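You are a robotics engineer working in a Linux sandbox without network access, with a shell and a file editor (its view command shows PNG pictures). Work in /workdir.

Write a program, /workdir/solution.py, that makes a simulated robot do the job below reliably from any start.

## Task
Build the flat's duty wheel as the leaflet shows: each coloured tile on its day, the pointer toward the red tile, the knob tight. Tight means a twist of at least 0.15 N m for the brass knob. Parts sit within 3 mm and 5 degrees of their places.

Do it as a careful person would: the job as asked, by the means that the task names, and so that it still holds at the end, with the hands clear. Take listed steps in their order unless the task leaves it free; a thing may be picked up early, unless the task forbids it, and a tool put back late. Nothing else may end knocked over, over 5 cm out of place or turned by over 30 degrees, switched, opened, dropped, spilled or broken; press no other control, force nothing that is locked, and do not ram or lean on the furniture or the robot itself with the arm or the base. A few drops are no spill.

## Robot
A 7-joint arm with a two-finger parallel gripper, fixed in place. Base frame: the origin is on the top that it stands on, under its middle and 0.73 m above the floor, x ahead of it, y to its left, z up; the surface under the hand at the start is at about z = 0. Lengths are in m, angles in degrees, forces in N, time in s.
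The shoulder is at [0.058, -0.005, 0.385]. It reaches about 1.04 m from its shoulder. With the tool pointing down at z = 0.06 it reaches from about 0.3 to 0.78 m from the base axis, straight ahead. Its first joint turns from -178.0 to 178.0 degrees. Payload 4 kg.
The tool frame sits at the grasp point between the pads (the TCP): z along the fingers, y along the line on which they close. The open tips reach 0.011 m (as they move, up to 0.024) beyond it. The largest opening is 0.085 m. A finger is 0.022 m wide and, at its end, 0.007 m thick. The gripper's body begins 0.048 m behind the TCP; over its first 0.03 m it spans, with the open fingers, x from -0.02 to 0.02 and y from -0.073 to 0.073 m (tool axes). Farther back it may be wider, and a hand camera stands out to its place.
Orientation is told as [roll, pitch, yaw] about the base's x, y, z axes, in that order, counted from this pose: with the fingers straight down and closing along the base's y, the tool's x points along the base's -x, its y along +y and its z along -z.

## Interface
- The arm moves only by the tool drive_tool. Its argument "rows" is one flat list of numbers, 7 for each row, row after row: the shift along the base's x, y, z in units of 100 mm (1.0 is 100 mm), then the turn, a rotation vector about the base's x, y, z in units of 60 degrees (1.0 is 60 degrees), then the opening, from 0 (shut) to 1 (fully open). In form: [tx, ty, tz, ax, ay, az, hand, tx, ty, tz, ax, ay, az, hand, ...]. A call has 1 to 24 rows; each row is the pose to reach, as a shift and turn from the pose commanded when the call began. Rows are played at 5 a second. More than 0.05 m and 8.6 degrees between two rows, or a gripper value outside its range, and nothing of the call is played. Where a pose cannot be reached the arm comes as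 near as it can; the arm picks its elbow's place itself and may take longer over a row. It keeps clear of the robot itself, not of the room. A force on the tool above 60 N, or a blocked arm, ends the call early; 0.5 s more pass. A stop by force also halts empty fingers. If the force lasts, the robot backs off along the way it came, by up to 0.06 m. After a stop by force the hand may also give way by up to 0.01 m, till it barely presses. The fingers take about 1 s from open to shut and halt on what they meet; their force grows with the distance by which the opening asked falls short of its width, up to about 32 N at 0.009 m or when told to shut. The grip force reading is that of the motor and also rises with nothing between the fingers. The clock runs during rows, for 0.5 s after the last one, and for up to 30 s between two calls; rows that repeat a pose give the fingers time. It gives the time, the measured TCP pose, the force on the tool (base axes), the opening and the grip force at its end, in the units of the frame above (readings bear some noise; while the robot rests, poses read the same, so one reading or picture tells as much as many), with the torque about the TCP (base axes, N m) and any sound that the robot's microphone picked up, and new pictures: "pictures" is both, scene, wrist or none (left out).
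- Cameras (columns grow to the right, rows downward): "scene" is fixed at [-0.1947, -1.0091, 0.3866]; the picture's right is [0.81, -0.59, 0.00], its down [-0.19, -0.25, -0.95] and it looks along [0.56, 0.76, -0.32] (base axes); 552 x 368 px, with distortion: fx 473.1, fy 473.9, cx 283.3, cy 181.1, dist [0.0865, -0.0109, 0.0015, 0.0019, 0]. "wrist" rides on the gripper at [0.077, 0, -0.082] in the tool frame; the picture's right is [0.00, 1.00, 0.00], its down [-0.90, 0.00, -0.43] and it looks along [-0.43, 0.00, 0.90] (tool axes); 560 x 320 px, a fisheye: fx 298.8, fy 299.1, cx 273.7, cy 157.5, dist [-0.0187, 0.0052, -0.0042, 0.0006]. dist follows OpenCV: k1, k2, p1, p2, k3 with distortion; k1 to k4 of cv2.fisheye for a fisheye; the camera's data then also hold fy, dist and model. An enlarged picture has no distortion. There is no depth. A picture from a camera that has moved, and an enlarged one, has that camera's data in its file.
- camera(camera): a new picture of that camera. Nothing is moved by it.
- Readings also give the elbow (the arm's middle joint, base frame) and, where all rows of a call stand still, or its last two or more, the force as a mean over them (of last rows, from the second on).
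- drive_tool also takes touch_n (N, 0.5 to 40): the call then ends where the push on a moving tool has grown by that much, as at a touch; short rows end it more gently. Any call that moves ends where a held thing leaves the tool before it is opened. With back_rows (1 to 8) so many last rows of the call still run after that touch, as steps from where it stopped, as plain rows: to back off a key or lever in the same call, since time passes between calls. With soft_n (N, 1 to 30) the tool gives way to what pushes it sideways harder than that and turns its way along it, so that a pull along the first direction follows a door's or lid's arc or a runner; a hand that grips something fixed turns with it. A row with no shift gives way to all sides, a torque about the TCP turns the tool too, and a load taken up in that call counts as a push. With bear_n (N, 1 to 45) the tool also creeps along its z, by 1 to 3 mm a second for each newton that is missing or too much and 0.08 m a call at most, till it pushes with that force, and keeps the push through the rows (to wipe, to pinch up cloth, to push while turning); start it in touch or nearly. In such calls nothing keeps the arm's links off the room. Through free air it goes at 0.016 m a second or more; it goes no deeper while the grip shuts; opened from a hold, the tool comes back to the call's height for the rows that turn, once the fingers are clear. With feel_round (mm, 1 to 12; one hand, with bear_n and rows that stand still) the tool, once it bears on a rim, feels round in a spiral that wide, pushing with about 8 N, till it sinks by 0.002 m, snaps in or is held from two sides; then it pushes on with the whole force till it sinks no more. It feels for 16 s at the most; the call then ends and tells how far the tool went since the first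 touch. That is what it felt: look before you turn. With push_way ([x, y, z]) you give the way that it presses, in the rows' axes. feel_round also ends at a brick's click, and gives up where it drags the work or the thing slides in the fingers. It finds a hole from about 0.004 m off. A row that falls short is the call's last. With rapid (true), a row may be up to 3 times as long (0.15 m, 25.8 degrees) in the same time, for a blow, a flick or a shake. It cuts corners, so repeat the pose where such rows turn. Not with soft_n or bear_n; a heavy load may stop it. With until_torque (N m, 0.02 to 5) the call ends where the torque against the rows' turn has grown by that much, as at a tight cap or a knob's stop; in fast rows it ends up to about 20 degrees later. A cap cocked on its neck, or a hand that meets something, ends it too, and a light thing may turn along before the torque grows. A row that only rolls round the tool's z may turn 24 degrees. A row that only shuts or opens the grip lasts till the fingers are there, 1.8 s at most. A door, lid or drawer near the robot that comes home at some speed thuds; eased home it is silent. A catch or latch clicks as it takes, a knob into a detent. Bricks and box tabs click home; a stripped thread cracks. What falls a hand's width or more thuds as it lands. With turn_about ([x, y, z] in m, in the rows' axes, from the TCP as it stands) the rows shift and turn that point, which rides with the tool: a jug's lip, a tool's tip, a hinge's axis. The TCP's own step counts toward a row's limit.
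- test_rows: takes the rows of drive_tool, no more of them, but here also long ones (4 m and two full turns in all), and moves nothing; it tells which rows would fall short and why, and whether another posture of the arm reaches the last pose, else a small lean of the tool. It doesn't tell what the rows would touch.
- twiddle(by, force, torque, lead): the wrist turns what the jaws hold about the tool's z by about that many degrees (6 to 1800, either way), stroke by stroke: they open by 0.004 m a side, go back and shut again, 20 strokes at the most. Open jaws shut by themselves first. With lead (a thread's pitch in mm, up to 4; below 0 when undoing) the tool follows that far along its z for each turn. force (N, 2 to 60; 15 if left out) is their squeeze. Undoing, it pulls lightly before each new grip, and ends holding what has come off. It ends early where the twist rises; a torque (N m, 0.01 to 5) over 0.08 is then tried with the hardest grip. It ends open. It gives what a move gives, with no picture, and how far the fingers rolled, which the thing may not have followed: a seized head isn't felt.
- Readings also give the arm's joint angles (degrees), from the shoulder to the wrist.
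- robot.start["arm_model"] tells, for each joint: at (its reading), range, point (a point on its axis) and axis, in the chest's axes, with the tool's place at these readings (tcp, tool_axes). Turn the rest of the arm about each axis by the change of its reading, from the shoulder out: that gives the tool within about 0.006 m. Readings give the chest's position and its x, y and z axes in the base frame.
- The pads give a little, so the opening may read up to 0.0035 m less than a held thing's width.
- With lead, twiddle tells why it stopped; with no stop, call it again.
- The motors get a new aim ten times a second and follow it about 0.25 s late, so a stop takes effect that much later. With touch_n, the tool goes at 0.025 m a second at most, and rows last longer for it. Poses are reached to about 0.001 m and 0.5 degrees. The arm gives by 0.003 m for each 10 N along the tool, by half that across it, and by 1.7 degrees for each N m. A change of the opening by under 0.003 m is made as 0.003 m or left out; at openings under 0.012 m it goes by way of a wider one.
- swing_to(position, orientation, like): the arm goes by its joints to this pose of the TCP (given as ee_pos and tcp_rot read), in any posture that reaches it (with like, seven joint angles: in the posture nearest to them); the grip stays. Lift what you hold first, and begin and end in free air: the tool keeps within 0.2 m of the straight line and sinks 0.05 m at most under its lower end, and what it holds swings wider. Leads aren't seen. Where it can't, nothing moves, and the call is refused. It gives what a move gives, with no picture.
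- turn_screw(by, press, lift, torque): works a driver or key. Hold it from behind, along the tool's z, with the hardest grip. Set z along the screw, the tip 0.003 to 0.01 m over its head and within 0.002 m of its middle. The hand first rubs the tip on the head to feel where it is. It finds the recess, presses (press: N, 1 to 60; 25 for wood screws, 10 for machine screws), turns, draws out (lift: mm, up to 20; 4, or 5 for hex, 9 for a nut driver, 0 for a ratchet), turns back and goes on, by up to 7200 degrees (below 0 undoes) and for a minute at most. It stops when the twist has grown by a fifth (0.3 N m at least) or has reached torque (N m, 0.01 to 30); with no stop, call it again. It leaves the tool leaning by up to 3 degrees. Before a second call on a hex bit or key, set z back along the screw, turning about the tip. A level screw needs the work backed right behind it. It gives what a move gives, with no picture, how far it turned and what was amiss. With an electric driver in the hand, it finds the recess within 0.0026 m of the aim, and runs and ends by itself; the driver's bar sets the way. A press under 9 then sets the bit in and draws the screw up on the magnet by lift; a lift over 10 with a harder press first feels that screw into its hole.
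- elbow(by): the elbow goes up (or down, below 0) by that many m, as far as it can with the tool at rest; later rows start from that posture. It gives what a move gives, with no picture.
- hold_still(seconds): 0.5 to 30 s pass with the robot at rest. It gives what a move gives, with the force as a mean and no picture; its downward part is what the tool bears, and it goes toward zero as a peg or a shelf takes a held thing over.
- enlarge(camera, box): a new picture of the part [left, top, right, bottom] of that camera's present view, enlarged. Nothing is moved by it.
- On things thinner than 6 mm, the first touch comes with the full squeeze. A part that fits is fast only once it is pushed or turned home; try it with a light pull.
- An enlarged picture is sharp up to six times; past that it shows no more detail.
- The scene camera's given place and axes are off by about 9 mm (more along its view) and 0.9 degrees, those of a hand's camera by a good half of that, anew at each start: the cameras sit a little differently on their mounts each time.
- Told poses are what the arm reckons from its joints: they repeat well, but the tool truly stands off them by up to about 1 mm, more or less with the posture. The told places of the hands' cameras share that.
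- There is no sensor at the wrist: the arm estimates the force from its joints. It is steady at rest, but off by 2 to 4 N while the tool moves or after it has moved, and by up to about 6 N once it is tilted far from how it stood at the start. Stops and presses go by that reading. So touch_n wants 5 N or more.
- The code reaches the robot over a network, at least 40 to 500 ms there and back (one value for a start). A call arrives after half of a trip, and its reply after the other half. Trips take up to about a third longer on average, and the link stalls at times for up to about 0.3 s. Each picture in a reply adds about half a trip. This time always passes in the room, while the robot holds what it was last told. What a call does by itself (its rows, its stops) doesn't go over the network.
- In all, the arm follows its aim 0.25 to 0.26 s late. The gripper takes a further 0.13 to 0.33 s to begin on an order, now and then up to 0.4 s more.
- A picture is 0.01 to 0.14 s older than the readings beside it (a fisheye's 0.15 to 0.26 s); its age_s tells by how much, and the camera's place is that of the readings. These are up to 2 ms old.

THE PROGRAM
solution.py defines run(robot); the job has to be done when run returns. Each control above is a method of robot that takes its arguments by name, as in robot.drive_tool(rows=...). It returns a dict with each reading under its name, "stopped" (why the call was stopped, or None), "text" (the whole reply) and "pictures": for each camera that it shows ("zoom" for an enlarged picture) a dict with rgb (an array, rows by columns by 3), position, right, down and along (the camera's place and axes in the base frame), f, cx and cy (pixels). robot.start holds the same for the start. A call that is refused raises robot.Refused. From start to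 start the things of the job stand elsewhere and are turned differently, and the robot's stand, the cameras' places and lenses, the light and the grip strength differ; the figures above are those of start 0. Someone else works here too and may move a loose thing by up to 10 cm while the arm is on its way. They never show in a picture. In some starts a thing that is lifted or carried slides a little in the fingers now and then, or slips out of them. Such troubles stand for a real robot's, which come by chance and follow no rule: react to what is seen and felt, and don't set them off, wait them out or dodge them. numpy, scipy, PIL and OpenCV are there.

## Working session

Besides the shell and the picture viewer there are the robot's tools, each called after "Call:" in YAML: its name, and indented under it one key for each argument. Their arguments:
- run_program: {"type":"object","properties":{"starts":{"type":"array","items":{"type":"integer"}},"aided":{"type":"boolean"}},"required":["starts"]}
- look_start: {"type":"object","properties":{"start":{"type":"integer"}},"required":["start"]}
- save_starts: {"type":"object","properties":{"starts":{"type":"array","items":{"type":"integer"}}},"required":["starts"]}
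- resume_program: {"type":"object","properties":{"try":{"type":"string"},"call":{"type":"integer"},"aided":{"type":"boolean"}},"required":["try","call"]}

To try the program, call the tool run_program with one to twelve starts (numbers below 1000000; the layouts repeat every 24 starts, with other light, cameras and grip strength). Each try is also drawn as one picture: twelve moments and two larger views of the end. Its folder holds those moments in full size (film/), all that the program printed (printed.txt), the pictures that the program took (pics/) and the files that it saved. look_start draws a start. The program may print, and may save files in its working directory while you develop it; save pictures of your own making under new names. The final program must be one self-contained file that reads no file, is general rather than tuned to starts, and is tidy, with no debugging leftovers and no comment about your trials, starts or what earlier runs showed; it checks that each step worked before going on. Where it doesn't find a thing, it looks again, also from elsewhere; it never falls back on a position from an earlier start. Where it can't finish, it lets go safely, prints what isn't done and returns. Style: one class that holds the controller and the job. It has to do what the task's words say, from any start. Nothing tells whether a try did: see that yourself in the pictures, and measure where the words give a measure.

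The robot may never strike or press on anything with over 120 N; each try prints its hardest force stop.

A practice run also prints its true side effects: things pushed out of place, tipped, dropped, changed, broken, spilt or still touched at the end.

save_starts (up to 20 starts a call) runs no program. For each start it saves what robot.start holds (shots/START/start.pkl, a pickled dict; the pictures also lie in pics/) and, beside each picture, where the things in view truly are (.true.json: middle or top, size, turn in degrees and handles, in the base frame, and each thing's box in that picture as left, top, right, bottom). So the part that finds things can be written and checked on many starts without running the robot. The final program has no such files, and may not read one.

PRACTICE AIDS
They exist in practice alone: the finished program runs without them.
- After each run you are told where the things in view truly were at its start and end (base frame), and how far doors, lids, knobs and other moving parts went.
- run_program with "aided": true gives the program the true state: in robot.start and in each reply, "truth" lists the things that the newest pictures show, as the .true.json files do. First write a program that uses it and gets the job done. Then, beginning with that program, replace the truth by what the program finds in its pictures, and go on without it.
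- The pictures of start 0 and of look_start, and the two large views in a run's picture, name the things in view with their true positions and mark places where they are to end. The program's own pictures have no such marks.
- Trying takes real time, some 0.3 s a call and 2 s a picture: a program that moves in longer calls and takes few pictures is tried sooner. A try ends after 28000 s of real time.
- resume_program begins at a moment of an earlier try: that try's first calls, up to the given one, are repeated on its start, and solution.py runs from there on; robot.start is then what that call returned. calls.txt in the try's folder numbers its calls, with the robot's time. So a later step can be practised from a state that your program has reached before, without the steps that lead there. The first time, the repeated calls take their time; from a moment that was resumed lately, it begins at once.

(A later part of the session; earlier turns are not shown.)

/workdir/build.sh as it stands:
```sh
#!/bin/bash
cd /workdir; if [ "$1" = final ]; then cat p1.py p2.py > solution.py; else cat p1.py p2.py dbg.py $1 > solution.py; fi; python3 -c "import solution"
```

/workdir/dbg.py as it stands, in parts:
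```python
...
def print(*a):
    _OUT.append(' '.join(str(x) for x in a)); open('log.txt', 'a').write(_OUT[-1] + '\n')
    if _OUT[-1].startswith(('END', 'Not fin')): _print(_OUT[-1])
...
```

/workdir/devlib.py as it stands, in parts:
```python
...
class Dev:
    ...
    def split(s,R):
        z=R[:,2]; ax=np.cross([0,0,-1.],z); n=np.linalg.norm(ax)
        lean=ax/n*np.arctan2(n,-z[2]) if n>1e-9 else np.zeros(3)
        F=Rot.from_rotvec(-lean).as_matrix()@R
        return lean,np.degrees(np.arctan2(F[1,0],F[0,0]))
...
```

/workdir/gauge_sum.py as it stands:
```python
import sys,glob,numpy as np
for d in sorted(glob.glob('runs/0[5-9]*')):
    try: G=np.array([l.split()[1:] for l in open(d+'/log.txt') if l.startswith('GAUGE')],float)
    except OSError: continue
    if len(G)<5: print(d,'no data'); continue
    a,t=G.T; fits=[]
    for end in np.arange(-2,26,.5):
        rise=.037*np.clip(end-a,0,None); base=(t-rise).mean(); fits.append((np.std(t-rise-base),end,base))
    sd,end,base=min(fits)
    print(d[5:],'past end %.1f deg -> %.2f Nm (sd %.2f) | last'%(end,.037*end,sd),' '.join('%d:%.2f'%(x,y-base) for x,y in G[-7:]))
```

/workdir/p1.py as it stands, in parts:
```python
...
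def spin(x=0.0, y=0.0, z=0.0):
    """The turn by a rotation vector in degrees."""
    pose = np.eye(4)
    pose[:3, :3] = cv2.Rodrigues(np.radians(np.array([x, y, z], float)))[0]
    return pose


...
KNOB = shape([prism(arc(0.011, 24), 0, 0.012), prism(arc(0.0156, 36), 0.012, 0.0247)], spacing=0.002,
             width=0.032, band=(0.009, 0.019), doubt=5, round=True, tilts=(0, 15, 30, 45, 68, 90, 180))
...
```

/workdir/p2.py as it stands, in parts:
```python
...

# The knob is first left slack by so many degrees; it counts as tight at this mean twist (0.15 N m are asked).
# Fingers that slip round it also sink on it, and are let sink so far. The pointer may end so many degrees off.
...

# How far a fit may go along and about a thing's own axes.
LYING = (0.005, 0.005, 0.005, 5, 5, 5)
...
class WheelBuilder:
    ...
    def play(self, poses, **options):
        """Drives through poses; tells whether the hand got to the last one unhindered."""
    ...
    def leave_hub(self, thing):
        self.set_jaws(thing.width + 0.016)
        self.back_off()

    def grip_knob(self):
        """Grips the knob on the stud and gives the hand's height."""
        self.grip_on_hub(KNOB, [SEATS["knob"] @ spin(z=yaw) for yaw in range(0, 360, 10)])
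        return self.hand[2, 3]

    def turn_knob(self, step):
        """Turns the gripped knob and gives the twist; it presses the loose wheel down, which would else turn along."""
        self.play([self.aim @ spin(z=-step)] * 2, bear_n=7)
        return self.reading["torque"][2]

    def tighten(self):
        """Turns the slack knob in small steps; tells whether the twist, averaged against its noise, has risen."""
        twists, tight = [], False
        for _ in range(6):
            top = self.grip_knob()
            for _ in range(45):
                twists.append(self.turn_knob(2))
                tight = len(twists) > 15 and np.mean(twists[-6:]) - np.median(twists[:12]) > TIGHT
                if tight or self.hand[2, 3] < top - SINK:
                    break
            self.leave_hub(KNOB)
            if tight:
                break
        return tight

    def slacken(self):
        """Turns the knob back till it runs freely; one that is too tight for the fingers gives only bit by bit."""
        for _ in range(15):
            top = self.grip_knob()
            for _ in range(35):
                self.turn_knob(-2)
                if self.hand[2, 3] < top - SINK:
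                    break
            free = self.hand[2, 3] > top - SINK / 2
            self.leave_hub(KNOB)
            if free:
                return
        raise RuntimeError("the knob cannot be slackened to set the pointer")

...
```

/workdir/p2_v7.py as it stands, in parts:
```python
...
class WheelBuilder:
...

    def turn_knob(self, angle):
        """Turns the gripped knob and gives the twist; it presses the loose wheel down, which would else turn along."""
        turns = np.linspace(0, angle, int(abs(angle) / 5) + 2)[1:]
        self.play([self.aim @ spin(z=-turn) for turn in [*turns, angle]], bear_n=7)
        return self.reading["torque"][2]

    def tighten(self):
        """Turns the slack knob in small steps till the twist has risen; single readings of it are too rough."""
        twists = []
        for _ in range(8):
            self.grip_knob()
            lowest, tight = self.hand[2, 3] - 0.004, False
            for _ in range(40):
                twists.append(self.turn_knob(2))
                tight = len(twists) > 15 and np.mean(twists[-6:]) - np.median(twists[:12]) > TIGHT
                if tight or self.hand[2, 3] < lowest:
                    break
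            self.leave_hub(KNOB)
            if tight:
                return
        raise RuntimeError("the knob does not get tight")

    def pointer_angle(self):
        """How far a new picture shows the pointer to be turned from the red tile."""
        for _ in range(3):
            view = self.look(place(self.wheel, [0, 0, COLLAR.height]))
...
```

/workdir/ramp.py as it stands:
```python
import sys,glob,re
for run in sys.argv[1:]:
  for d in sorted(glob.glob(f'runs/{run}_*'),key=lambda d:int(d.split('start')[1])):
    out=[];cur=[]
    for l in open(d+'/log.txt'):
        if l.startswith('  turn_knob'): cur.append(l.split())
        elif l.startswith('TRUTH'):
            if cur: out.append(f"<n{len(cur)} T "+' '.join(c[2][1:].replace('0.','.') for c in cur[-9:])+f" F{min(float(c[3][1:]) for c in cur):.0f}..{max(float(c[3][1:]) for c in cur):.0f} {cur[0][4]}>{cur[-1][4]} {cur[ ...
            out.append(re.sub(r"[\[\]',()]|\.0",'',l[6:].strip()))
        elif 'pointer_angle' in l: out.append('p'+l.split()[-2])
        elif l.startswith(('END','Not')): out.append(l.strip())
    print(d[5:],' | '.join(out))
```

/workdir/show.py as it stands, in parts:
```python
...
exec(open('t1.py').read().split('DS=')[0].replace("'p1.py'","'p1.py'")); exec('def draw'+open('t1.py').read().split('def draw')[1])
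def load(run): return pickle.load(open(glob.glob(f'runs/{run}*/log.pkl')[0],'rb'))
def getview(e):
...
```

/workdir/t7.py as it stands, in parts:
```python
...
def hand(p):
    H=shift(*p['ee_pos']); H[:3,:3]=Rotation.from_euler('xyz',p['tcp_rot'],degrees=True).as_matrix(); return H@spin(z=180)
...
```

```bash
cd /workdir; python3 gauge_sum.py; for r in 051_start133 052_start132 053_start129 050_start128; do echo == $r; grep -E "^GAUGE|STUCK" runs/$r/log.txt | awk '{printf "%s:%s ", $2,$3}'; echo; grep "turn_knob -2" runs/$r/log.txt | awk '{printf "%s/%s ", $3,$5}'; echo; done; sed -n '/GAUGE/!d;p' /dev/null; grep -n "text" -m3 runs/049_start133/calls.txt; tail -120 runs/049_start133/calls.txt | cut -c1-170 | head -20
```

```text
050_start128 past end 8.5 deg -> 0.31 Nm (sd 0.12) | last 4:0.33 3:0.33 2:0.13 1:0.28 0:0.25 0:0.24 -1:0.06
051_start133 past end 4.0 deg -> 0.15 Nm (sd 0.10) | last 7:0.09 5:0.09 4:-0.14 3:0.00 2:0.13 0:0.04 -1:0.31
052_start132 past end 4.0 deg -> 0.15 Nm (sd 0.05) | last 9:0.06 8:-0.08 6:0.06 4:-0.12 2:0.07 1:0.13 -1:0.29
053_start129 past end 6.0 deg -> 0.22 Nm (sd 0.12) | last 8:0.29 6:-0.15 4:0.34 3:0.10 1:0.04 0:0.22 -2:0.24
054_start135 past end 9.0 deg -> 0.33 Nm (sd 0.14) | last 0:0.24 0:0.28 0:0.24 0:0.36 0:0.57 0:0.57 0:0.48
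== 051_start133
27.0:-0.02 25.0:-0.03 15.0:-0.04 13.0:0.05 11.0:0.14 9.0:0.21 7.0:0.16 5.0:0.16 4.0:-0.07 3.0:0.07 2.0:0.2 0.0:0.11 -1.0:0.38 
T-0.12/z87.2 T-0.13/z87.2 T-0.07/z87.2 T-0.04/z87.2 T-0.05/z87.1 T0.13/z87.1 T0.12/z87.1 T-0.03/z87.1 T-0.06/z87.1 T0.02/z87.0 T0.10/z87.0 T0.17/z87.0 T-0.01/z87.0 T0.06/z87.0 T0.05/z87.0 T-0.01/z86.9 
== 052_start132
28.0:-0.03 25.0:-0.07 23.0:-0.09 22.0:-0.05 19.0:-0.07 18.0:-0.11 16.0:-0.03 14.0:-0.03 12.0:-0.02 9.0:0.01 8.0:-0.13 6.0:0.01 4.0:-0.17 2.0:0.02 1.0:0.08 -1.0:0.24 
T-0.48/z87.3 T-0.40/z87.2 T-0.20/z87.1 T-0.29/z87.0 T-0.23/z87.0 T-0.21/z86.9 T-0.12/z86.9 T-0.02/z86.5 T0.02/z86.5 T0.00/z86.5 T0.04/z86.4 T0.00/z86.4 
== 053_start129
27.0:-0.04 25.0:0.03 24.0:-0.01 22.0:0.02 20.0:0.06 18.0:0.08 15.0:0.06 13.0:0.06 11.0:0.2 10.0:-0.1 8.0:0.34 6.0:-0.1 4.0:0.39 3.0:0.15 1.0:0.09 0.0:0.27 -2.0:0.29 
T-0.19/z88.4 T-0.08/z88.2 T-0.08/z88.1 T0.10/z88.0 T-0.09/z87.8 T-0.07/z87.7 T-0.24/z87.5 T0.17/z87.4 T0.41/z87.3 T0.40/z87.2 T0.06/z87.1 T0.07/z87.1 T0.16/z87.0 T0.17/z87.0 T0.21/z86.8 T0.02/z86.8 T0.05/z86.8 T0.01/z86.8 T0.13/z86.8 T0.08/z86.8 
== 050_start128
31.0:0.04 29.0:0.02 27.0:0.05 25.0:0.14 23.0:0.13 21.0:0.37 19.0:0.26 17.0:0.22 15.0:0.17 13.0:0.22 12.0:0.19 10.0:0.28 8.0:0.18 7.0:0.41 6.0:0.35 4.0:0.5 3.0:0.5 2.0:0.3 1.0:0.45 0.0:0.42 0.0:0.41 -1.0:0.23 
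T-0.10/z87.5 T0.06/z87.5 T0.06/z87.4 T-0.01/z87.4 T-0.01/z87.4 T0.10/z87.4 T-0.01/z87.4 T0.00/z87.4 T0.10/z87.4 T0.13/z87.4 T0.17/z87.4 T0.17/z87.4 T0.05/z87.4 T0.03/z87.4 T0.00/z87.4 T-0.06/z87.4 
273 649.4 s drive_tool
274 650.5 s drive_tool
275 651.6 s drive_tool
276 652.8 s drive_tool
277 653.9 s drive_tool
278 655.0 s drive_tool
279 656.1 s drive_tool
280 657.3 s drive_tool
281 658.4 s drive_tool
282 659.5 s drive_tool
283 660.6 s drive_tool
284 661.7 s drive_tool
285 663.7 s drive_tool
286 665.4 s drive_tool
287 668.4 s drive_tool
288 668.6 s enlarge
289 670.6 s drive_tool
290 672.8 s drive_tool
291 674.5 s drive_tool
292 675.6 s drive_tool
```

```bash
cd /workdir
cat > seq.py <<'E'
import sys,glob,re,numpy as np
import matplotlib; matplotlib.use('Agg'); import matplotlib.pyplot as P
S=[]
for run in sys.argv[1:]:
  for d in sorted(glob.glob(f'runs/{run}*')):
    cur=[]
    try: L=open(d+'/log.txt').read().split('\n')
    except OSError: continue
    for l in L+['TRUTH']:
        if l.startswith('  turn_knob'):
            c=l.split(); cur.append([float(c[1]),float(c[2][1:]),float(c[4][1:]),float(c[6][1:]),float(c[7][1:])])
        elif l.startswith('TRUTH') and len(cur)>5: S.append((d[5:],np.array(cur))); cur=[]
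print(len(S))
n=len(S); cols=6; rows=(n+cols-1)//cols
f,A=P.subplots(rows,cols,figsize=(18,2.3*rows))
for a,(nm,c) in zip(A.ravel(),S):
    a.plot(c[:,1],'.-'); a.plot((c[:,2]-c[0,2])/10,'r'); a.plot((c[:,3]-c[0,3])*100,'g'); a.set_ylim(-.7,.8); a.grid(); a.set_title(f'{nm} s{c[0,0]:.0f} g{c[0,4]:.0f}',fontsize=9)
P.tight_layout(); P.savefig('m1.png',dpi=80)
E
python3 seq.py 040 042 043 2>&1 | tail -3
```

```text
    import matplotlib; matplotlib.use('Agg'); import matplotlib.pyplot as P
    ^^^^^^^^^^^^^^^^^
ModuleNotFoundError: No module named 'matplotlib'
```

```bash
cd /workdir; cat > seq.py <<'E'
import sys,glob,re,numpy as np,cv2
S=[]
for run in sys.argv[1:]:
  for d in sorted(glob.glob(f'runs/{run}*')):
    cur=[]
    try: L=open(d+'/log.txt').read().split('\n')
    except OSError: continue
    for l in L+['TRUTH']:
        if l.startswith('  turn_knob'):
            c=l.split(); cur.append([float(c[1]),float(c[2][1:]),float(c[4][1:]),float(c[6][1:]),float(c[7][1:])])
        elif l.startswith('TRUTH'):
            if len(cur)>5: S.append((d[5:],np.array(cur)))
            cur=[]
print(len(S))
n=len(S); cols=5; rows=(n+cols-1)//cols; W,H=300,200
im=np.full((rows*H,cols*W,3),255,np.uint8)
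for i,(nm,c) in enumerate(S):
    a=im[i//cols*H:(i//cols+1)*H,i%cols*W:(i%cols+1)*W]
    Y=lambda v:int(H/2-v*130); X=lambda k:int(10+k*4.6)
    for v in np.arange(-.6,.7,.2): cv2.line(a,(0,Y(v)),(W-8,Y(v)),(120,120,120) if abs(v)<.01 else (220,220,220))
    for k in range(0,61,10): cv2.line(a,(X(k),12),(X(k),H-8),(220,220,220))
    for y,col in ((c[:,1],(200,0,0)),((c[:,2]-c[0,2])/10,(0,0,220)),((c[:,3]-c[0,3])*100,(0,160,0))):
        cv2.polylines(a,[np.array([(X(k),Y(v)) for k,v in enumerate(y)])],False,col,1,cv2.LINE_AA)
    cv2.putText(a,f'{nm} s{c[0,0]:.0f} g{c[0,4]:.0f}',(5,12),0,.45,(0,0,0),1,cv2.LINE_AA)
cv2.imwrite('m1.png',im)
E
python3 seq.py 040 042 043 05 2>&1 | tail -3
```

```text
31
```

View /workdir/m1.png

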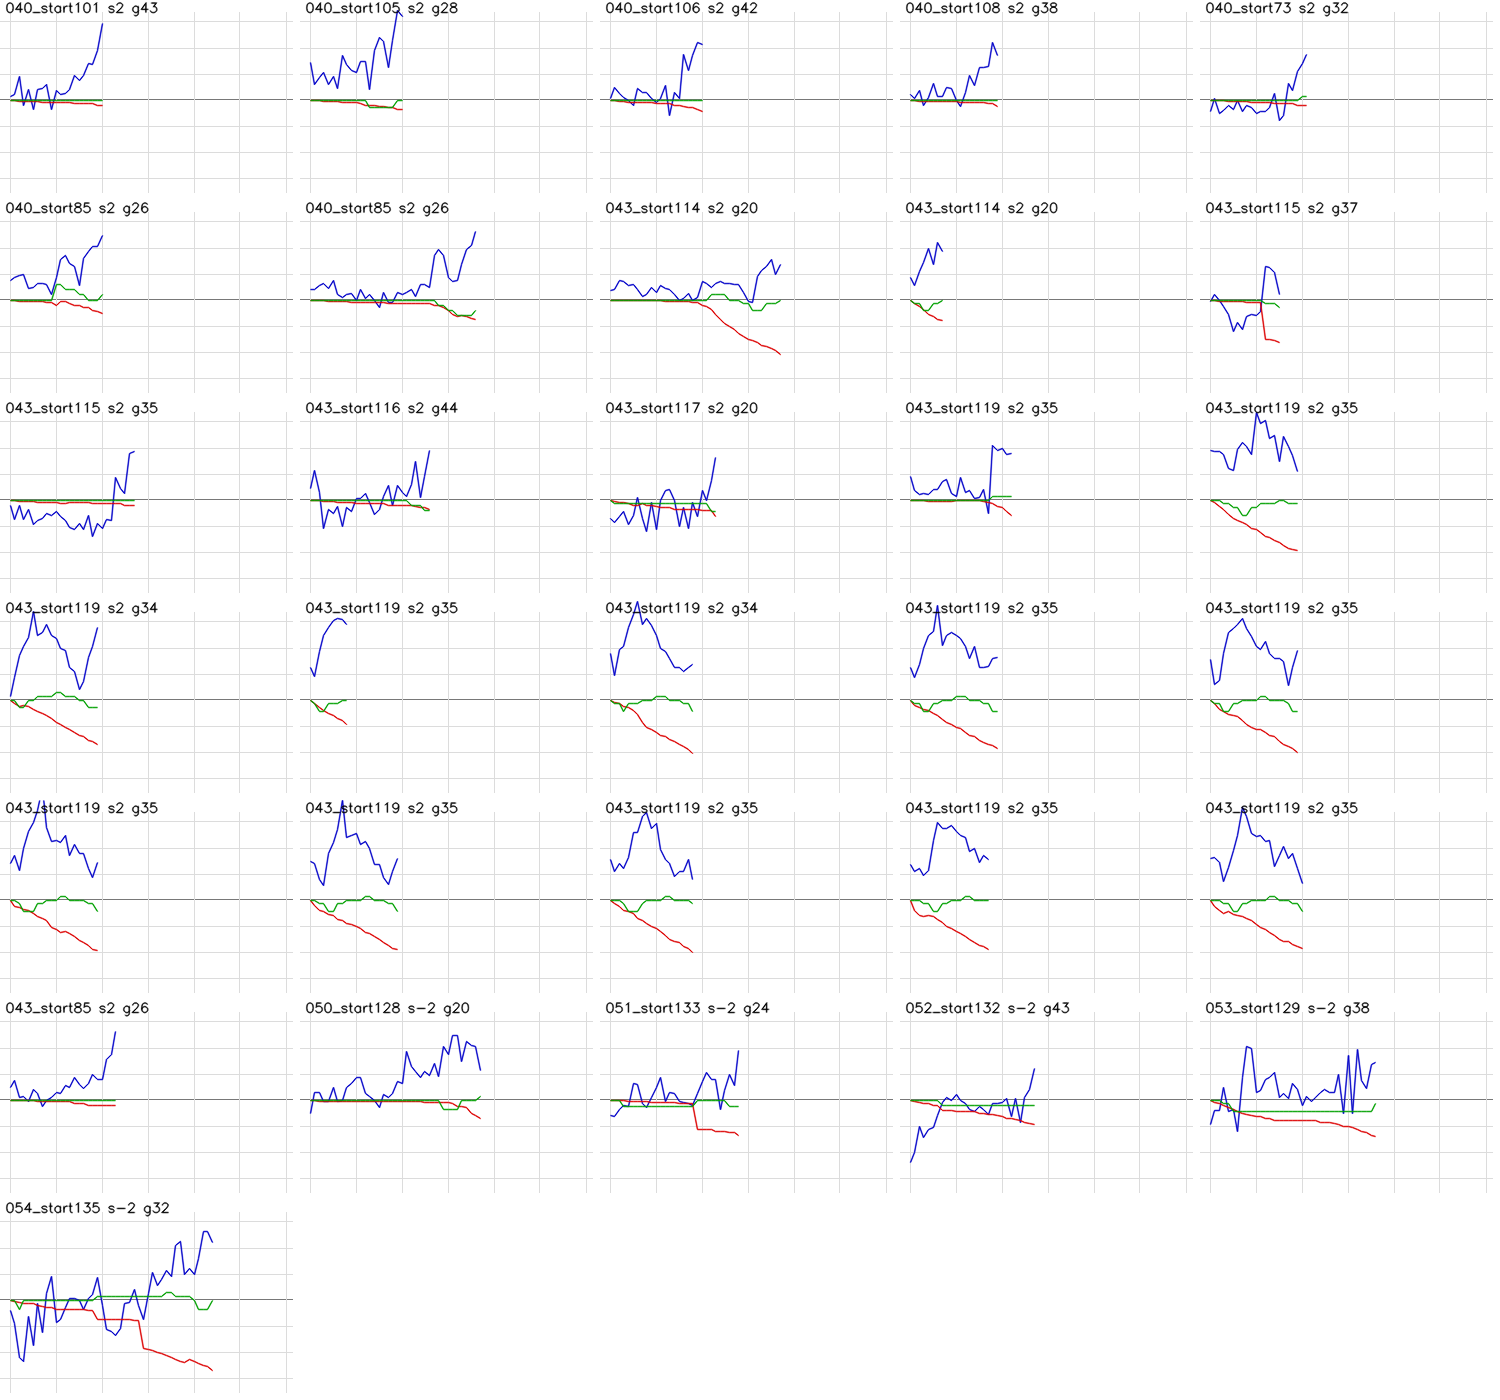

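```bash
cd /workdir; cat > crit2.py <<'E'
import numpy as np
rng=np.random.default_rng(0)
def sim(w,th,sd,rho,slack,N=6000,k=.032):
    out=[]
    for _ in range(N):
        e=np.zeros(90); x=rng.normal()
        for i in range(90): x=rho*x+np.sqrt(1-rho*rho)*rng.normal(); e[i]=x*sd
        true=np.clip((np.arange(1,91)-slack-rng.uniform(-4,6))*2*k,0,.8); T=true+e; b=np.median(T[:12])
        m=np.convolve(T,np.ones(w)/w)[:90]-b; m[:15]=0
        out.append(true[np.argmax(m>th)])
    out=np.array(out); return 'loose %.1f%% median %.2f p99 %.2f'%(100*(out<.17).mean(),np.median(out),np.percentile(out,99))
for w,th in ((6,.2),(4,.35),(5,.35),(4,.4),(6,.33)):
    print(w,th,[sim(w,th,sd,rho,s,2500) for sd,rho,s in ((.07,.5,20),(.13,.6,20),(.13,.6,40))])
E
python3 crit2.py
```

```text
6 0.2 ['loose 0.3% median 0.39 p99 0.53', 'loose 11.4% median 0.38 p99 0.66', 'loose 23.3% median 0.37 p99 0.66']
4 0.35 ['loose 0.0% median 0.48 p99 0.63', 'loose 1.8% median 0.48 p99 0.75', 'loose 3.4% median 0.48 p99 0.74']
5 0.35 ['loose 0.0% median 0.51 p99 0.65', 'loose 0.7% median 0.50 p99 0.78', 'loose 2.4% median 0.51 p99 0.78']
4 0.4 ['loose 0.0% median 0.53 p99 0.68', 'loose 0.4% median 0.53 p99 0.80', 'loose 0.6% median 0.53 p99 0.80']
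6 0.33 ['loose 0.0% median 0.52 p99 0.65', 'loose 0.9% median 0.52 p99 0.79', 'loose 2.0% median 0.52 p99 0.79']
```

```bash
cd /workdir; python3 - <<'E'
s=open('p2.py').read()
a=s.index('    def tighten(self):'); b=s.index('    def slacken(self):')
s=s[:a]+'''    def tighten(self):
        """Turns the slack knob in small steps; tells whether the twist has risen or the fingers only slip round it."""
        twists = []
        for _ in range(8):
            heights, risen, sunk = [self.grip_knob()], False, False
            while not (risen or sunk or len(heights) > 45):
                twists.append(self.turn_knob(2))
                heights.append(self.hand[2, 3])
                risen = len(twists) > 15 and np.mean(twists[-4:]) - np.median(twists[:12]) > TIGHT
                sunk = heights[-1] < heights[0] - SINK
            self.leave_hub(KNOB)
            if risen or (sunk and len(heights) < 30 and np.diff(heights).min() > -SINK / 4):
                return True
        return False

'''+s[b:]
old=s[s.index('# The knob is first left slack'):s.index('# How far a fit may go')]
s=s.replace(old,'''# The knob is first left slack by so many degrees. It is tightened to this twist, as the reading is rough (0.15 N m
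# are asked), or till the fingers slip: then they sink steadily, by so much. The pointer may end so many degrees off.
SLACK, TIGHT, SINK, ASKEW = 40, 0.4, 0.004, 3.5

''')
open('p2.py','w').write(s)
E
awk 'length>120' p2.py; cp p1.py p1_v9.py; cp p2.py p2_v9.py; ./build.sh final; cp solution.py solution_v9.py; ./build.sh
```

```text
(no output)
```

Call:
run_program:
  starts: [132,133,114,117,116,119]
  aided: true

```text
start 132: the program ran to its end; ended at 669 s after 282 calls; force stops 0; side effects: none; picture: runs/055_start132/film.png
truly, at the start (base frame, m): red duty tile middle [0.437, -0.476, 0.016], turned 167.0 degrees; blue duty tile middle [0.375, 0.107, 0.016], turned -89.0 degrees; white duty tile middle [0.333, -0.652, 0.016], turned 66.0 degrees; green duty tile middle [0.391, -0.096, 0.016], turned 84.0 degrees; orange duty tile middle [0.452, 0.087, 0.016], turned -96.0 degrees; purple duty tile middle [0.285, -0.475, 0.016], turned -99.0 degrees; yellow duty tile middle [0.285, -0.075, 0.016], turned -87.0 degrees; wooden collar middle [0.185, -0.075, 0.017], turned -90.0 degrees; black pointer middle [0.195, -0.592, 0.023], turned -180.0 degrees; brass knob middle [0.185, 0.035, 0.021], turned -90.0 degrees; duty wheel leaflet middle [0.635, -0.218, 0.133], turned -96.0 degrees; duty wheel base middle [0.309, -0.275, 0.037], turned -90.0 degrees; grey craft mat middle [0.295, -0.275, 0.009], turned -90.0 degrees
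truly, at the end (base frame, m): red duty tile middle [0.364, -0.277, 0.034], turned -91.0 degrees; blue duty tile middle [0.338, -0.332, 0.034], turned -142.0 degrees; white duty tile middle [0.279, -0.345, 0.034], turned 166.0 degrees; green duty tile middle [0.232, -0.307, 0.034], turned 115.0 degrees; orange duty tile middle [0.232, -0.246, 0.034], turned 64.0 degrees; purple duty tile middle [0.28, -0.209, 0.034], turned 12.0 degrees; yellow duty tile middle [0.338, -0.223, 0.034], turned -39.0 degrees; wooden collar middle [0.295, -0.277, 0.035], turned -111.0 degrees; black pointer middle [0.312, -0.277, 0.049], turned -90.0 degrees; brass knob middle [0.295, -0.277, 0.067], turned -155.0 degrees; duty wheel base middle [0.308, -0.277, 0.037], turned -90.0 degrees; grey craft mat middle [0.295, -0.275, 0.009], turned -90.0 degrees; duty wheel leaflet middle [0.635, -0.218, 0.133], turned -96.0 degrees
END t 669.0 seated 10

start 133: the program ran to its end; ended at 1015 s after 576 calls; force stops 1, the hardest at 60 N; side effects: none; picture: runs/055_start133/film.png
truly, at the start (base frame, m): red duty tile middle [0.418, -0.523, 0.016], turned 141.0 degrees; blue duty tile middle [0.285, 0.005, 0.016], turned -102.0 degrees; white duty tile middle [0.452, -0.622, 0.016], turned -25.0 degrees; green duty tile middle [0.431, -0.138, 0.016], turned 17.0 degrees; orange duty tile middle [0.472, 0.041, 0.013], turned 147.0 degrees; purple duty tile middle [0.285, -0.525, 0.016], turned -99.0 degrees; yellow duty tile middle [0.289, -0.148, 0.016], turned 100.0 degrees; wooden collar middle [0.185, -0.125, 0.017], turned -90.0 degrees; black pointer middle [0.195, -0.642, 0.023], turned -180.0 degrees; brass knob middle [0.185, -0.015, 0.021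], turned -90.0 degrees; duty wheel base middle [0.309, -0.325, 0.037], turned -90.0 degrees; grey craft mat middle [0.295, -0.325, 0.009], turned -90.0 degrees; duty wheel leaflet middle [0.634, -0.342, 0.133], turned -85.0 degrees
truly, at the end (base frame, m): red duty tile middle [0.37, -0.299, 0.034], turned -73.0 degrees; blue duty tile middle [0.362, -0.36, 0.034], turned -124.0 degrees; white duty tile middle [0.309, -0.39, 0.034], turned -176.0 degrees; green duty tile middle [0.253, -0.369, 0.034], turned 133.0 degrees; orange duty tile middle [0.234, -0.311, 0.034], turned 82.0 degrees; purple duty tile middle [0.269, -0.26, 0.034], turned 30.0 degrees; yellow duty tile middle [0.329, -0.255, 0.034], turned -22.0 degrees; wooden collar middle [0.304, -0.321, 0.035], turned -93.0 degrees; black pointer middle [0.32, -0.315, 0.049], turned -73.0 degrees; brass knob middle [0.304, -0.321, 0.067], turned -121.0 degrees; duty wheel base middle [0.316, -0.317, 0.037], turned -72.0 degrees; grey craft mat middle [0.297, -0.324, 0.009], turned -90.0 degrees; duty wheel leaflet middle [0.634, -0.342, 0.133], turned -85.0 degrees
END t 1014.5 seated 10

start 114: the program ran to its end; ended at 666 s after 298 calls; force stops 0; side effects: none; picture: runs/055_start114/film.png
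truly, at the start (base frame, m): red duty tile middle [0.397, -0.529, 0.016], turned 109.0 degrees; blue duty tile middle [0.304, -0.017, 0.016], turned -68.0 degrees; white duty tile middle [0.273, -0.666, 0.016], turned 1.0 degrees; green duty tile middle [0.38, -0.125, 0.016], turned -76.0 degrees; orange duty tile middle [0.42, 0.033, 0.016], turned 40.0 degrees; purple duty tile middle [0.285, -0.525, 0.016], turned -99.0 degrees; yellow duty tile middle [0.285, -0.125, 0.016], turned -87.0 degrees; wooden collar middle [0.185, -0.125, 0.017], turned -90.0 degrees; black pointer middle [0.195, -0.642, 0.023], turned -180.0 degrees; brass knob middle [0.185, -0.015, 0.021], turned -90.0 degrees; duty wheel leaflet middle [0.635, -0.299, 0.133], turned -105.0 degrees; duty wheel base middle [0.309, -0.325, 0.037], turned -90.0 degrees; grey craft mat middle [0.295, -0.325, 0.009], turned -90.0 degrees
truly, at the end (base frame, m): red duty tile middle [0.365, -0.325, 0.034], turned -91.0 degrees; blue duty tile middle [0.339, -0.379, 0.034], turned -141.0 degrees; white duty tile middle [0.28, -0.393, 0.034], turned 167.0 degrees; green duty tile middle [0.232, -0.355, 0.034], turned 115.0 degrees; orange duty tile middle [0.233, -0.295, 0.034], turned 64.0 degrees; purple duty tile middle [0.281, -0.257, 0.034], turned 13.0 degrees; yellow duty tile middle [0.34, -0.27, 0.034], turned -39.0 degrees; wooden collar middle [0.296, -0.325, 0.035], turned -97.0 degrees; black pointer middle [0.313, -0.325, 0.049], turned -89.0 degrees; brass knob middle [0.296, -0.325, 0.067], turned -73.0 degrees; duty wheel base middle [0.309, -0.325, 0.037], turned -90.0 degrees; grey craft mat middle [0.295, -0.325, 0.009], turned -90.0 degrees; duty wheel leaflet middle [0.635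, -0.299, 0.133], turned -105.0 degrees
END t 665.4 seated 10

start 117: the program ran to its end; ended at 638 s after 270 calls; force stops 0; side effects: none; picture: runs/055_start117/film.png
truly, at the start (base frame, m): red duty tile middle [0.436, -0.455, 0.016], turned -78.0 degrees; blue duty tile middle [0.285, 0.144, 0.016], turned -155.0 degrees; white duty tile middle [0.268, -0.595, 0.016], turned 124.0 degrees; green duty tile middle [0.427, -0.087, 0.016], turned -123.0 degrees; orange duty tile middle [0.435, 0.076, 0.016], turned -144.0 degrees; purple duty tile middle [0.285, -0.475, 0.016], turned -99.0 degrees; yellow duty tile middle [0.285, -0.075, 0.016], turned -87.0 degrees; wooden collar middle [0.105, -0.358, 0.009], turned 175.0 degrees; black pointer middle [0.195, -0.592, 0.023], turned -180.0 degrees; brass knob middle [0.185, 0.035, 0.021], turned -90.0 degrees; duty wheel base middle [0.309, -0.275, 0.037], turned -90.0 degrees; grey craft mat middle [0.295, -0.275, 0.009], turned -90.0 degrees
truly, at the end (base frame, m): red duty tile middle [0.365, -0.276, 0.034], turned -90.0 degrees; blue duty tile middle [0.339, -0.33, 0.034], turned -141.0 degrees; white duty tile middle [0.279, -0.344, 0.034], turned 167.0 degrees; green duty tile middle [0.232, -0.305, 0.034], turned 115.0 degrees; orange duty tile middle [0.233, -0.244, 0.034], turned 64.0 degrees; purple duty tile middle [0.28, -0.208, 0.034], turned 13.0 degrees; yellow duty tile middle [0.339, -0.221, 0.034], turned -39.0 degrees; wooden collar middle [0.295, -0.276, 0.035], turned 142.0 degrees; black pointer middle [0.312, -0.276, 0.049], turned -90.0 degrees; brass knob middle [0.295, -0.275, 0.067], turned -152.0 degrees; duty wheel base middle [0.309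, -0.276, 0.037], turned -90.0 degrees; grey craft mat middle [0.295, -0.275, 0.009], turned -90.0 degrees; duty wheel leaflet middle [0.642, -0.209, 0.133], turned -89.0 degrees
END t 637.5 seated 10

start 116: the program ran to its end; ended at 800 s after 282 calls; force stops 0; side effects: none; picture: runs/055_start116/film.png
truly, at the start (base frame, m): red duty tile middle [0.396, -0.466, 0.016], turned 29.0 degrees; blue duty tile middle [0.29, 0.15, 0.014], turned 7.0 degrees; white duty tile middle [0.267, -0.704, 0.014], turned 68.0 degrees; green duty tile middle [0.446, -0.077, 0.016], turned 86.0 degrees; orange duty tile middle [0.437, 0.131, 0.016], turned 22.0 degrees; purple duty tile middle [0.285, -0.475, 0.016], turned -99.0 degrees; yellow duty tile middle [0.335, -0.082, 0.016], turned 122.0 degrees; wooden collar middle [0.092, -0.157, 0.009], turned -66.0 degrees; black pointer middle [0.195, -0.592, 0.023], turned -180.0 degrees; brass knob middle [0.185, 0.035, 0.021], turned -90.0 degrees; duty wheel leaflet middle [0.613, -0.327, 0.133], turned -95.0 degrees; duty wheel base middle [0.309, -0.275, 0.037], turned -90.0 degrees
truly, at the end (base frame, m): red duty tile middle [0.366, -0.276, 0.034], turned -89.0 degrees; blue duty tile middle [0.34, -0.33, 0.034], turned -140.0 degrees; white duty tile middle [0.281, -0.345, 0.034], turned 168.0 degrees; green duty tile middle [0.233, -0.308, 0.034], turned 116.0 degrees; orange duty tile middle [0.233, -0.247, 0.034], turned 65.0 degrees; purple duty tile middle [0.279, -0.209, 0.034], turned 14.0 degrees; yellow duty tile middle [0.339, -0.222, 0.034], turned -38.0 degrees; wooden collar middle [0.296, -0.277, 0.035], turned -24.0 degrees; black pointer middle [0.313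, -0.277, 0.049], turned -90.0 degrees; brass knob middle [0.296, -0.277, 0.067], turned -154.0 degrees; duty wheel base middle [0.309, -0.276, 0.037], turned -89.0 degrees; grey craft mat middle [0.295, -0.275, 0.009], turned -90.0 degrees; duty wheel leaflet middle [0.613, -0.327, 0.133], turned -95.0 degrees
END t 799.8 seated 10

start 119: the program ran to its end; ended at 621 s after 243 calls; force stops 0; side effects: none; picture: runs/055_start119/film.png
truly, at the start (base frame, m): red duty tile middle [0.413, -0.493, 0.016], turned 129.0 degrees; blue duty tile middle [0.285, 0.022, 0.016], turned -165.0 degrees; white duty tile middle [0.276, -0.612, 0.016], turned -40.0 degrees; green duty tile middle [0.427, -0.07, 0.016], turned 155.0 degrees; orange duty tile middle [0.424, 0.055, 0.016], turned -65.0 degrees; purple duty tile middle [0.301, -0.473, 0.016], turned -21.0 degrees; yellow duty tile middle [0.285, -0.075, 0.016], turned -87.0 degrees; wooden collar middle [0.185, -0.075, 0.017], turned -90.0 degrees; black pointer middle [0.195, -0.592, 0.023], turned -180.0 degrees; brass knob middle [0.185, 0.035, 0.021], turned -90.0 degrees; duty wheel base middle [0.309, -0.275, 0.037], turned -90.0 degrees; grey craft mat middle [0.295, -0.275, 0.009], turned -90.0 degrees; duty wheel leaflet middle [0.628, -0.224, 0.133], turned -85.0 degrees
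truly, at the end (base frame, m): red duty tile middle [0.365, -0.275, 0.034], turned -90.0 degrees; blue duty tile middle [0.339, -0.33, 0.034], turned -141.0 degrees; white duty tile middle [0.28, -0.343, 0.034], turned 167.0 degrees; green duty tile middle [0.232, -0.306, 0.034], turned 116.0 degrees; orange duty tile middle [0.232, -0.245, 0.034], turned 64.0 degrees; purple duty tile middle [0.28, -0.207, 0.034], turned 13.0 degrees; yellow duty tile middle [0.338, -0.221, 0.034], turned -38.0 degrees; wooden collar middle [0.295, -0.276, 0.035], turned -109.0 degrees; black pointer middle [0.312, -0.275, 0.049], turned -90.0 degrees; brass knob middle [0.295, -0.275, 0.067], turned -154.0 degrees; duty wheel base middle [0.309, -0.275, 0.037], turned -90.0 degrees; grey craft mat middle [0.295, -0.275, 0.009], turned -90.0 degrees; duty wheel leaflet middle [0.628, -0.224, 0.133], turned -85.0 degrees
END t 620.6 seated 10
```

```bash
cd /workdir; cp solution_v9.py solution.py; python3 ramp.py 055 | cut -c1-2600; python3 seq.py 055
```

```text
055_start114 nter -88 knob -25 base -90 t576 | p2.0 | <n36 T .09 -.03 -.03 .05 .22 .22 .36 .40 .48 F5..8 z87.1>z83.0 o0.0316>o0.0313 g20.1> | nter -89 knob -73 base -90 t632 | <n18 T .29 .27 .22 .19 .23 .16 .10 .07 .18 F6..8 z86.5>z82.6 o0.0313>o0.0308 g19.9> | nter -89 knob -73 base -90 t662 | p1.3 | END t 665.4 seated 10
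055_start116 nter -89 knob -102 base -89 t737 | p-0.1 | <n31 T .07 .09 .24 .33 .37 .39 .46 .46 .52 F4..9 z87.3>z85.8 o0.0316>o0.0308 g43.2> | nter -90 knob -154 base -89 t796 | p-1.3 | END t 799.8 seated 10
055_start117 nter -89 knob -100 base -90 t530 | p0.6 | <n41 T .24 .39 .41 .15 .32 .11 .17 .26 -.05 F4..9 z87.2>z83.0 o0.0316>o0.0313 g19.6> | nter -90 knob -151 base -90 t598 | <n20 T .00 .08 -.10 .44 .40 .43 .12 .19 .18 F4..10 z85.5>z81.5 o0.0316>o0.0316 g19.8> | nter -90 knob -152 base -90 t634 | p-0.2 | END t 637.5 seated 10
055_start119 nter -89 knob -101 base -90 t558 | p0.4 | <n32 T .19 .21 .18 .35 .39 .44 .48 .57 .54 F6..10 z87.2>z85.6 o0.0316>o0.0313 g35.2> | nter -90 knob -154 base -90 t617 | p-0.6 | END t 620.6 seated 10
055_start132 nter -90 knob -104 base -90 t610 | p0.2 | <n31 T .16 .08 .29 .36 .14 .18 .19 .35 .45 F4..10 z86.8>z85.3 o0.0315>o0.0308 g44.5> | nter -90 knob -155 base -90 t666 | p-0.5 | END t 669.0 seated 10
055_start133 nter -89 knob -86 base -90 t534 | p0.6 | <n25 T .27 .34 .16 .23 .19 .47 .64 .43 .59 F5..8 z87.2>z84.1 o0.0316>o0.0316 g24.0> | nter -99 knob -138 base -89 t582 | p-9.7 | <n33 T -.59 -.41 -.33 -.22 -.31 -.29 -.32 -.28 -.10 F4..8 z85.9>z82.1 o0.032>o0.0316 g23.5> | nter -99 knob -138 base -87 t633 | <n24 T -.15 -.38 -.27 -.23 -.21 -.07 -.13 -.28 -.29 F6..10 z86.0>z82.3 o0.032>o0.0308 g23.6> | nter -99 knob -136 base -87 t673 | <n35 T -.07 .07 -.08 -.02 -.02 .02 .02 -.04 .05 F6..9 z86.6>z86.2 o0.0313>o0.0313 g23.5> | nter -99 knob -65 base -87 t725 | p-12.2 | nter -86 knob -65 base -87 t740 | p0.8 | <n33 T .25 .29 .16 .16 .37 .31 .42 .64 .65 F5..8 z87.3>z84.0 o0.0316>o0.0313 g23.7> | nter -96 knob -133 base -86 t792 | p-9.9 | <n35 T .06 -.05 .03 .02 -.11 .03 -.03 -.03 -.07 F5..9 z86.1>z82.6 o0.0313>o0.0316 g23.8> | nter -93 knob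 -73 base -76 t846 | <n35 T -.04 -.09 -.09 -.08 -.10 .02 .16 .11 .01 F5..10 z86.2>z86.2 o0.032>o0.032 g23.6> | nter -93 knob -3 base -76 t898 | p-17.3 | nter -75 knob -3 base -76 t914 | p-0.3 | <n45 T -.03 .01 .13 .05 .03 .04 .16 .11 -.13 F-0..9 z87.1>z82.9 o0.0316>o0.0316 g24.2> | nter -73 knob -106 base -72 t978 | <n17 T .12 .38 .40 .32 .22 .50 .49 .40 .42 F4..9 z88.2>z86.9 o0.0316>o0.0316 g23.9> | nter -73 knob -121 base -72 t1011 | p-0.6 | END t 1014.5 seated 10
16
```

View /workdir/m1.png

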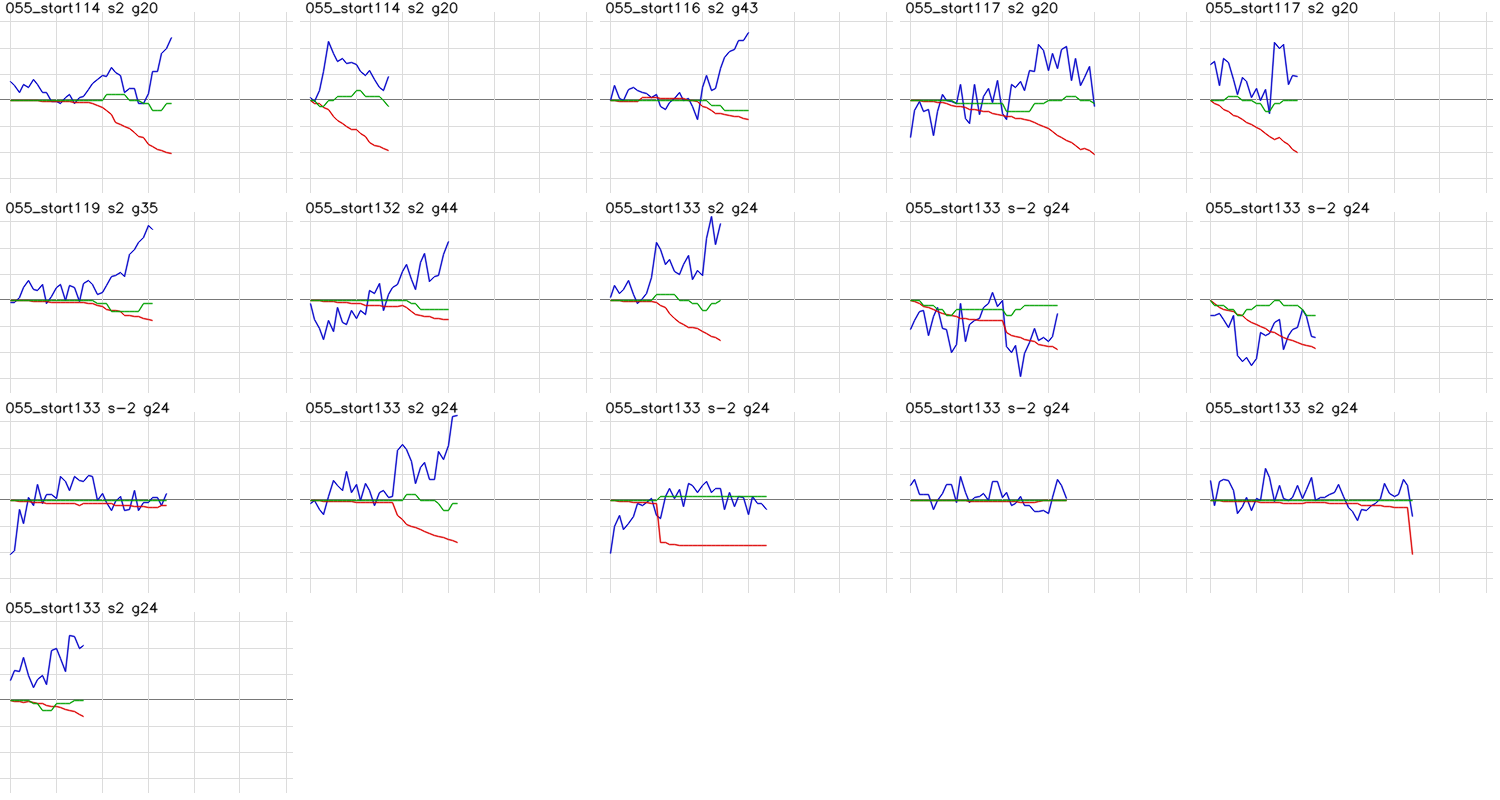

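```bash
cd /workdir; grep -n "STOP" runs/055_start133/log.txt | grep -v "touch" | cut -c1-420; n=$(grep -n "STOP" runs/055_start133/log.txt | grep -v touch | tail -1 | cut -d: -f1); sed -n "$((n-8)),$((n+14))p" runs/055_start133/log.txt | cut -c1-220; echo; awk '/turn_knob/{print NR": "$0}' runs/055_start133/log.txt | sed -n '6,13p;134,140p;158,166p' | cut -c1-120
```

```text
66:    t93 play n28  [355.2 -93.5 65.1 y64.6 t3.4] err 285.8 26.2 F[1.9, 1.2, 1.0] o0.0405 j7 15.9 STOP stopped in row 9: the held thing left the tool; the commanded pose is now the measured one
1590:    t975 play n2 {'bear_n': 7} [303.0 -319.1 82.9 y-143.8 t0.1] err 4.0 1.5 F[0.2, 0.6, -0.3] o0.0316 j7 -53.7 STOP stopped in row 1: the force on the tool passed its limit at 60 N (the readings are from after the stop); the commanded pose is now the measured one
    t971 play n2 {'bear_n': 7} [303.0 -320.7 86.5 y-137.2 t0.5] err 0.2 0.3 F[-0.2, -0.3, 6.7] o0.0316 j7 -49.3 
  turn_knob 2 T0.03 F6.7 z86.5 y-137.2 o0.0316 g24.3
    t972 play n2 {'bear_n': 7} [303.0 -320.7 86.5 y-139.2 t0.5] err 0.1 0.2 F[-0.6, -0.4, 6.6] o0.0316 j7 -50.7 
  turn_knob 2 T0.04 F6.6 z86.5 y-139.2 o0.0316 g23.5
    t973 play n2 {'bear_n': 7} [303.1 -320.7 86.5 y-141.2 t0.5] err 0.1 0.1 F[-0.4, -1.0, 6.1] o0.0316 j7 -52.0 
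  turn_knob 2 T0.16 F6.1 z86.5 y-141.2 o0.0316 g24.3
    t974 play n2 {'bear_n': 7} [303.1 -320.7 86.5 y-143.2 t0.6] err 0.1 0.2 F[-0.7, -0.4, 6.8] o0.0316 j7 -53.4 
  turn_knob 2 T0.11 F6.8 z86.5 y-143.2 o0.0316 g23.6
    t975 play n2 {'bear_n': 7} [303.0 -319.1 82.9 y-143.8 t0.1] err 4.0 1.5 F[0.2, 0.6, -0.3] o0.0316 j7 -53.7 STOP stopped in row 1: the force on the tool passed its limit at 60 N (the readings are from after the stop);
  turn_knob 2 T-0.13 F-0.3 z82.9 y-143.8 o0.0316 g23.8
    t976 play n2  [303.2 -320.9 85.8 y-143.4 t0.6] err 3.4 0.7 F[0.9, 0.6, 0.0] o0.0485 j7 -53.2 
    t978 play n5  [302.4 -320.6 160.7 y-143.5 t0.4] err 2.2 0.3 F[0.0, 1.5, -0.3] o0.0485 j7 -60.3 
TRUTH [('nter', -73.0), ('knob', -106.0), ('base', -72.0)] t978
    t982 play n13  [303.5 -321.4 163.5 y-55.2 t0.4] err 1.8 0.4 F[0.4, 2.1, 0.2] o0.0485 j7 5.9 
  #67 wheel 0.72 [303.3 -319.9 25.7 y17.8 t0.1]
    t984 play n5  [303.0 -320.0 117.5 y-52.4 t0.3] err 0.5 0.4 F[0.3, 1.5, 2.7] o0.0485 j7 8.9 
    t986 play n8 {'touch_n': 8} [303.3 -320.2 88.0 y-52.3 t0.3] err 0.9 0.3 F[1.0, 1.4, 2.4] o0.0485 j7 9.5 
    t988 play n2  [302.8 -320.7 88.3 y-51.9 t0.2] err 1.2 0.4 F[-0.6, 0.5, 2.1] o0.0316 j7 9.7 
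    t989 play n2 {'bear_n': 7} [302.9 -320.6 88.2 y-54.1 t0.0] err 0.7 0.1 F[-0.6, 1.0, 6.4] o0.0316 j7 8.2 
  turn_knob 2 T0.15 F6.4 z88.2 y-54.1 o0.0316 g23.9
    t990 play n2 {'bear_n': 7} [303.0 -320.6 88.1 y-56.0 t0.1] err 0.4 0.2 F[-2.1, -0.4, 7.4] o0.0316 j7 6.9 
  turn_knob 2 T0.23 F7.4 z88.1 y-56.0 o0.0316 g23.9
    t991 play n2 {'bear_n': 7} [303.1 -320.6 88.1 y-57.3 t0.3] err 0.3 0.9 F[-2.4, -0.6, 7.1] o0.0316 j7 5.9 

441:   turn_knob 2 T0.04 F6.0 z87.1 y-61.4 o0.0316 g23.6
443:   turn_knob 2 T-0.03 F8.2 z87.1 y-63.4 o0.0316 g23.7
445:   turn_knob 2 T0.01 F8.4 z87.1 y-65.3 o0.0316 g23.8
447:   turn_knob 2 T0.05 F8.3 z87.1 y-67.5 o0.0316 g23.6
449:   turn_knob 2 T0.17 F6.4 z87.1 y-69.4 o0.0316 g23.6
451:   turn_knob 2 T0.44 F5.6 z87.0 y-70.8 o0.032 g23.9
453:   turn_knob 2 T0.39 F6.3 z86.8 y-72.7 o0.032 g23.6
455:   turn_knob 2 T0.27 F6.0 z86.6 y-74.8 o0.032 g23.8
1017:   turn_knob 2 T0.07 F6.5 z87.1 y-90.5 o0.0316 g24.1
1019:   turn_knob 2 T0.02 F7.1 z87.1 y-92.4 o0.0316 g23.4
1021:   turn_knob 2 T0.03 F7.2 z87.1 y-94.2 o0.0316 g23.8
1023:   turn_knob 2 T0.38 F7.1 z86.1 y-95.5 o0.0316 g23.5
1025:   turn_knob 2 T0.43 F4.8 z85.8 y-97.5 o0.0316 g23.9
1027:   turn_knob 2 T0.39 F6.2 z85.4 y-99.5 o0.032 g23.9
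1029:   turn_knob 2 T0.30 F6.5 z85.3 y-101.6 o0.032 g24.1
1166:   turn_knob -2 T-0.04 F7.8 z85.9 y-40.4 o0.0313 g23.9
1168:   turn_knob -2 T-0.02 F7.9 z85.9 y-38.5 o0.0313 g23.4
1170:   turn_knob -2 T0.01 F8.7 z85.8 y-36.7 o0.0313 g23.7
1172:   turn_knob -2 T-0.12 F6.5 z85.8 y-34.5 o0.0313 g23.1
1174:   turn_knob -2 T-0.14 F5.6 z82.8 y-32.7 o0.0316 g23.4
1176:   turn_knob -2 T0.03 F5.7 z82.8 y-30.7 o0.0316 g23.9
1178:   turn_knob -2 T0.09 F5.1 z82.7 y-28.6 o0.0316 g24.2
1180:   turn_knob -2 T0.01 F9.3 z82.7 y-26.5 o0.0316 g23.3
1182:   turn_knob -2 T0.08 F5.5 z82.6 y-24.4 o0.0316 g23.8
```

```bash
cd /workdir; python3 - <<'E'
s=open('p2.py').read()
a=s.index('    def turn_knob(self, step):'); b=s.index('    def slacken(self):')
s=s[:a]+'''    def turn_knob(self, angle):
        """Turns the gripped knob and gives the twist; it presses the loose wheel down, which would else turn along."""
        turns = [*np.linspace(0, angle, int(abs(angle) / 8) + 2)[1:], angle]
        self.play([self.aim @ spin(z=-turn) for turn in turns], bear_n=7)
        return self.reading["torque"][2]

    def tighten(self):
        """Feels the slack knob's twist, takes up the slack in one go and turns on in small steps.

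        It tells whether the twist has risen, or the fingers do nothing but slip round the knob.
        """
        steps, twists = [1] * 12 + [SLACK - 12], []
        for _ in range(8):
            heights, risen, sunk = [self.grip_knob()], False, False
            while not (risen or sunk or len(heights) > 45):
                twists.append(self.turn_knob(steps.pop(0) if steps else 2))
                heights.append(self.hand[2, 3])
                risen = len(twists) > 15 and np.mean(twists[-4:]) - np.median(twists[:12]) > TIGHT
                sunk = heights[-1] < heights[0] - SINK
            self.leave_hub(KNOB)
            if risen or (sunk and len(heights) < 30 and np.diff(heights).min() > -SINK / 4):
                return True
        return False

'''+s[b:]
s=s.replace('SLACK, TIGHT, SINK, ASKEW = 40,','SLACK, TIGHT, SINK, ASKEW = 50,')
open('p2.py','w').write(s)
E
awk 'length>120' p2.py; cp p1.py p1_v10.py; cp p2.py p2_v10.py; ./build.sh final; cp solution.py solution_v10.py; ./build.sh
```

```text
(no output)
```

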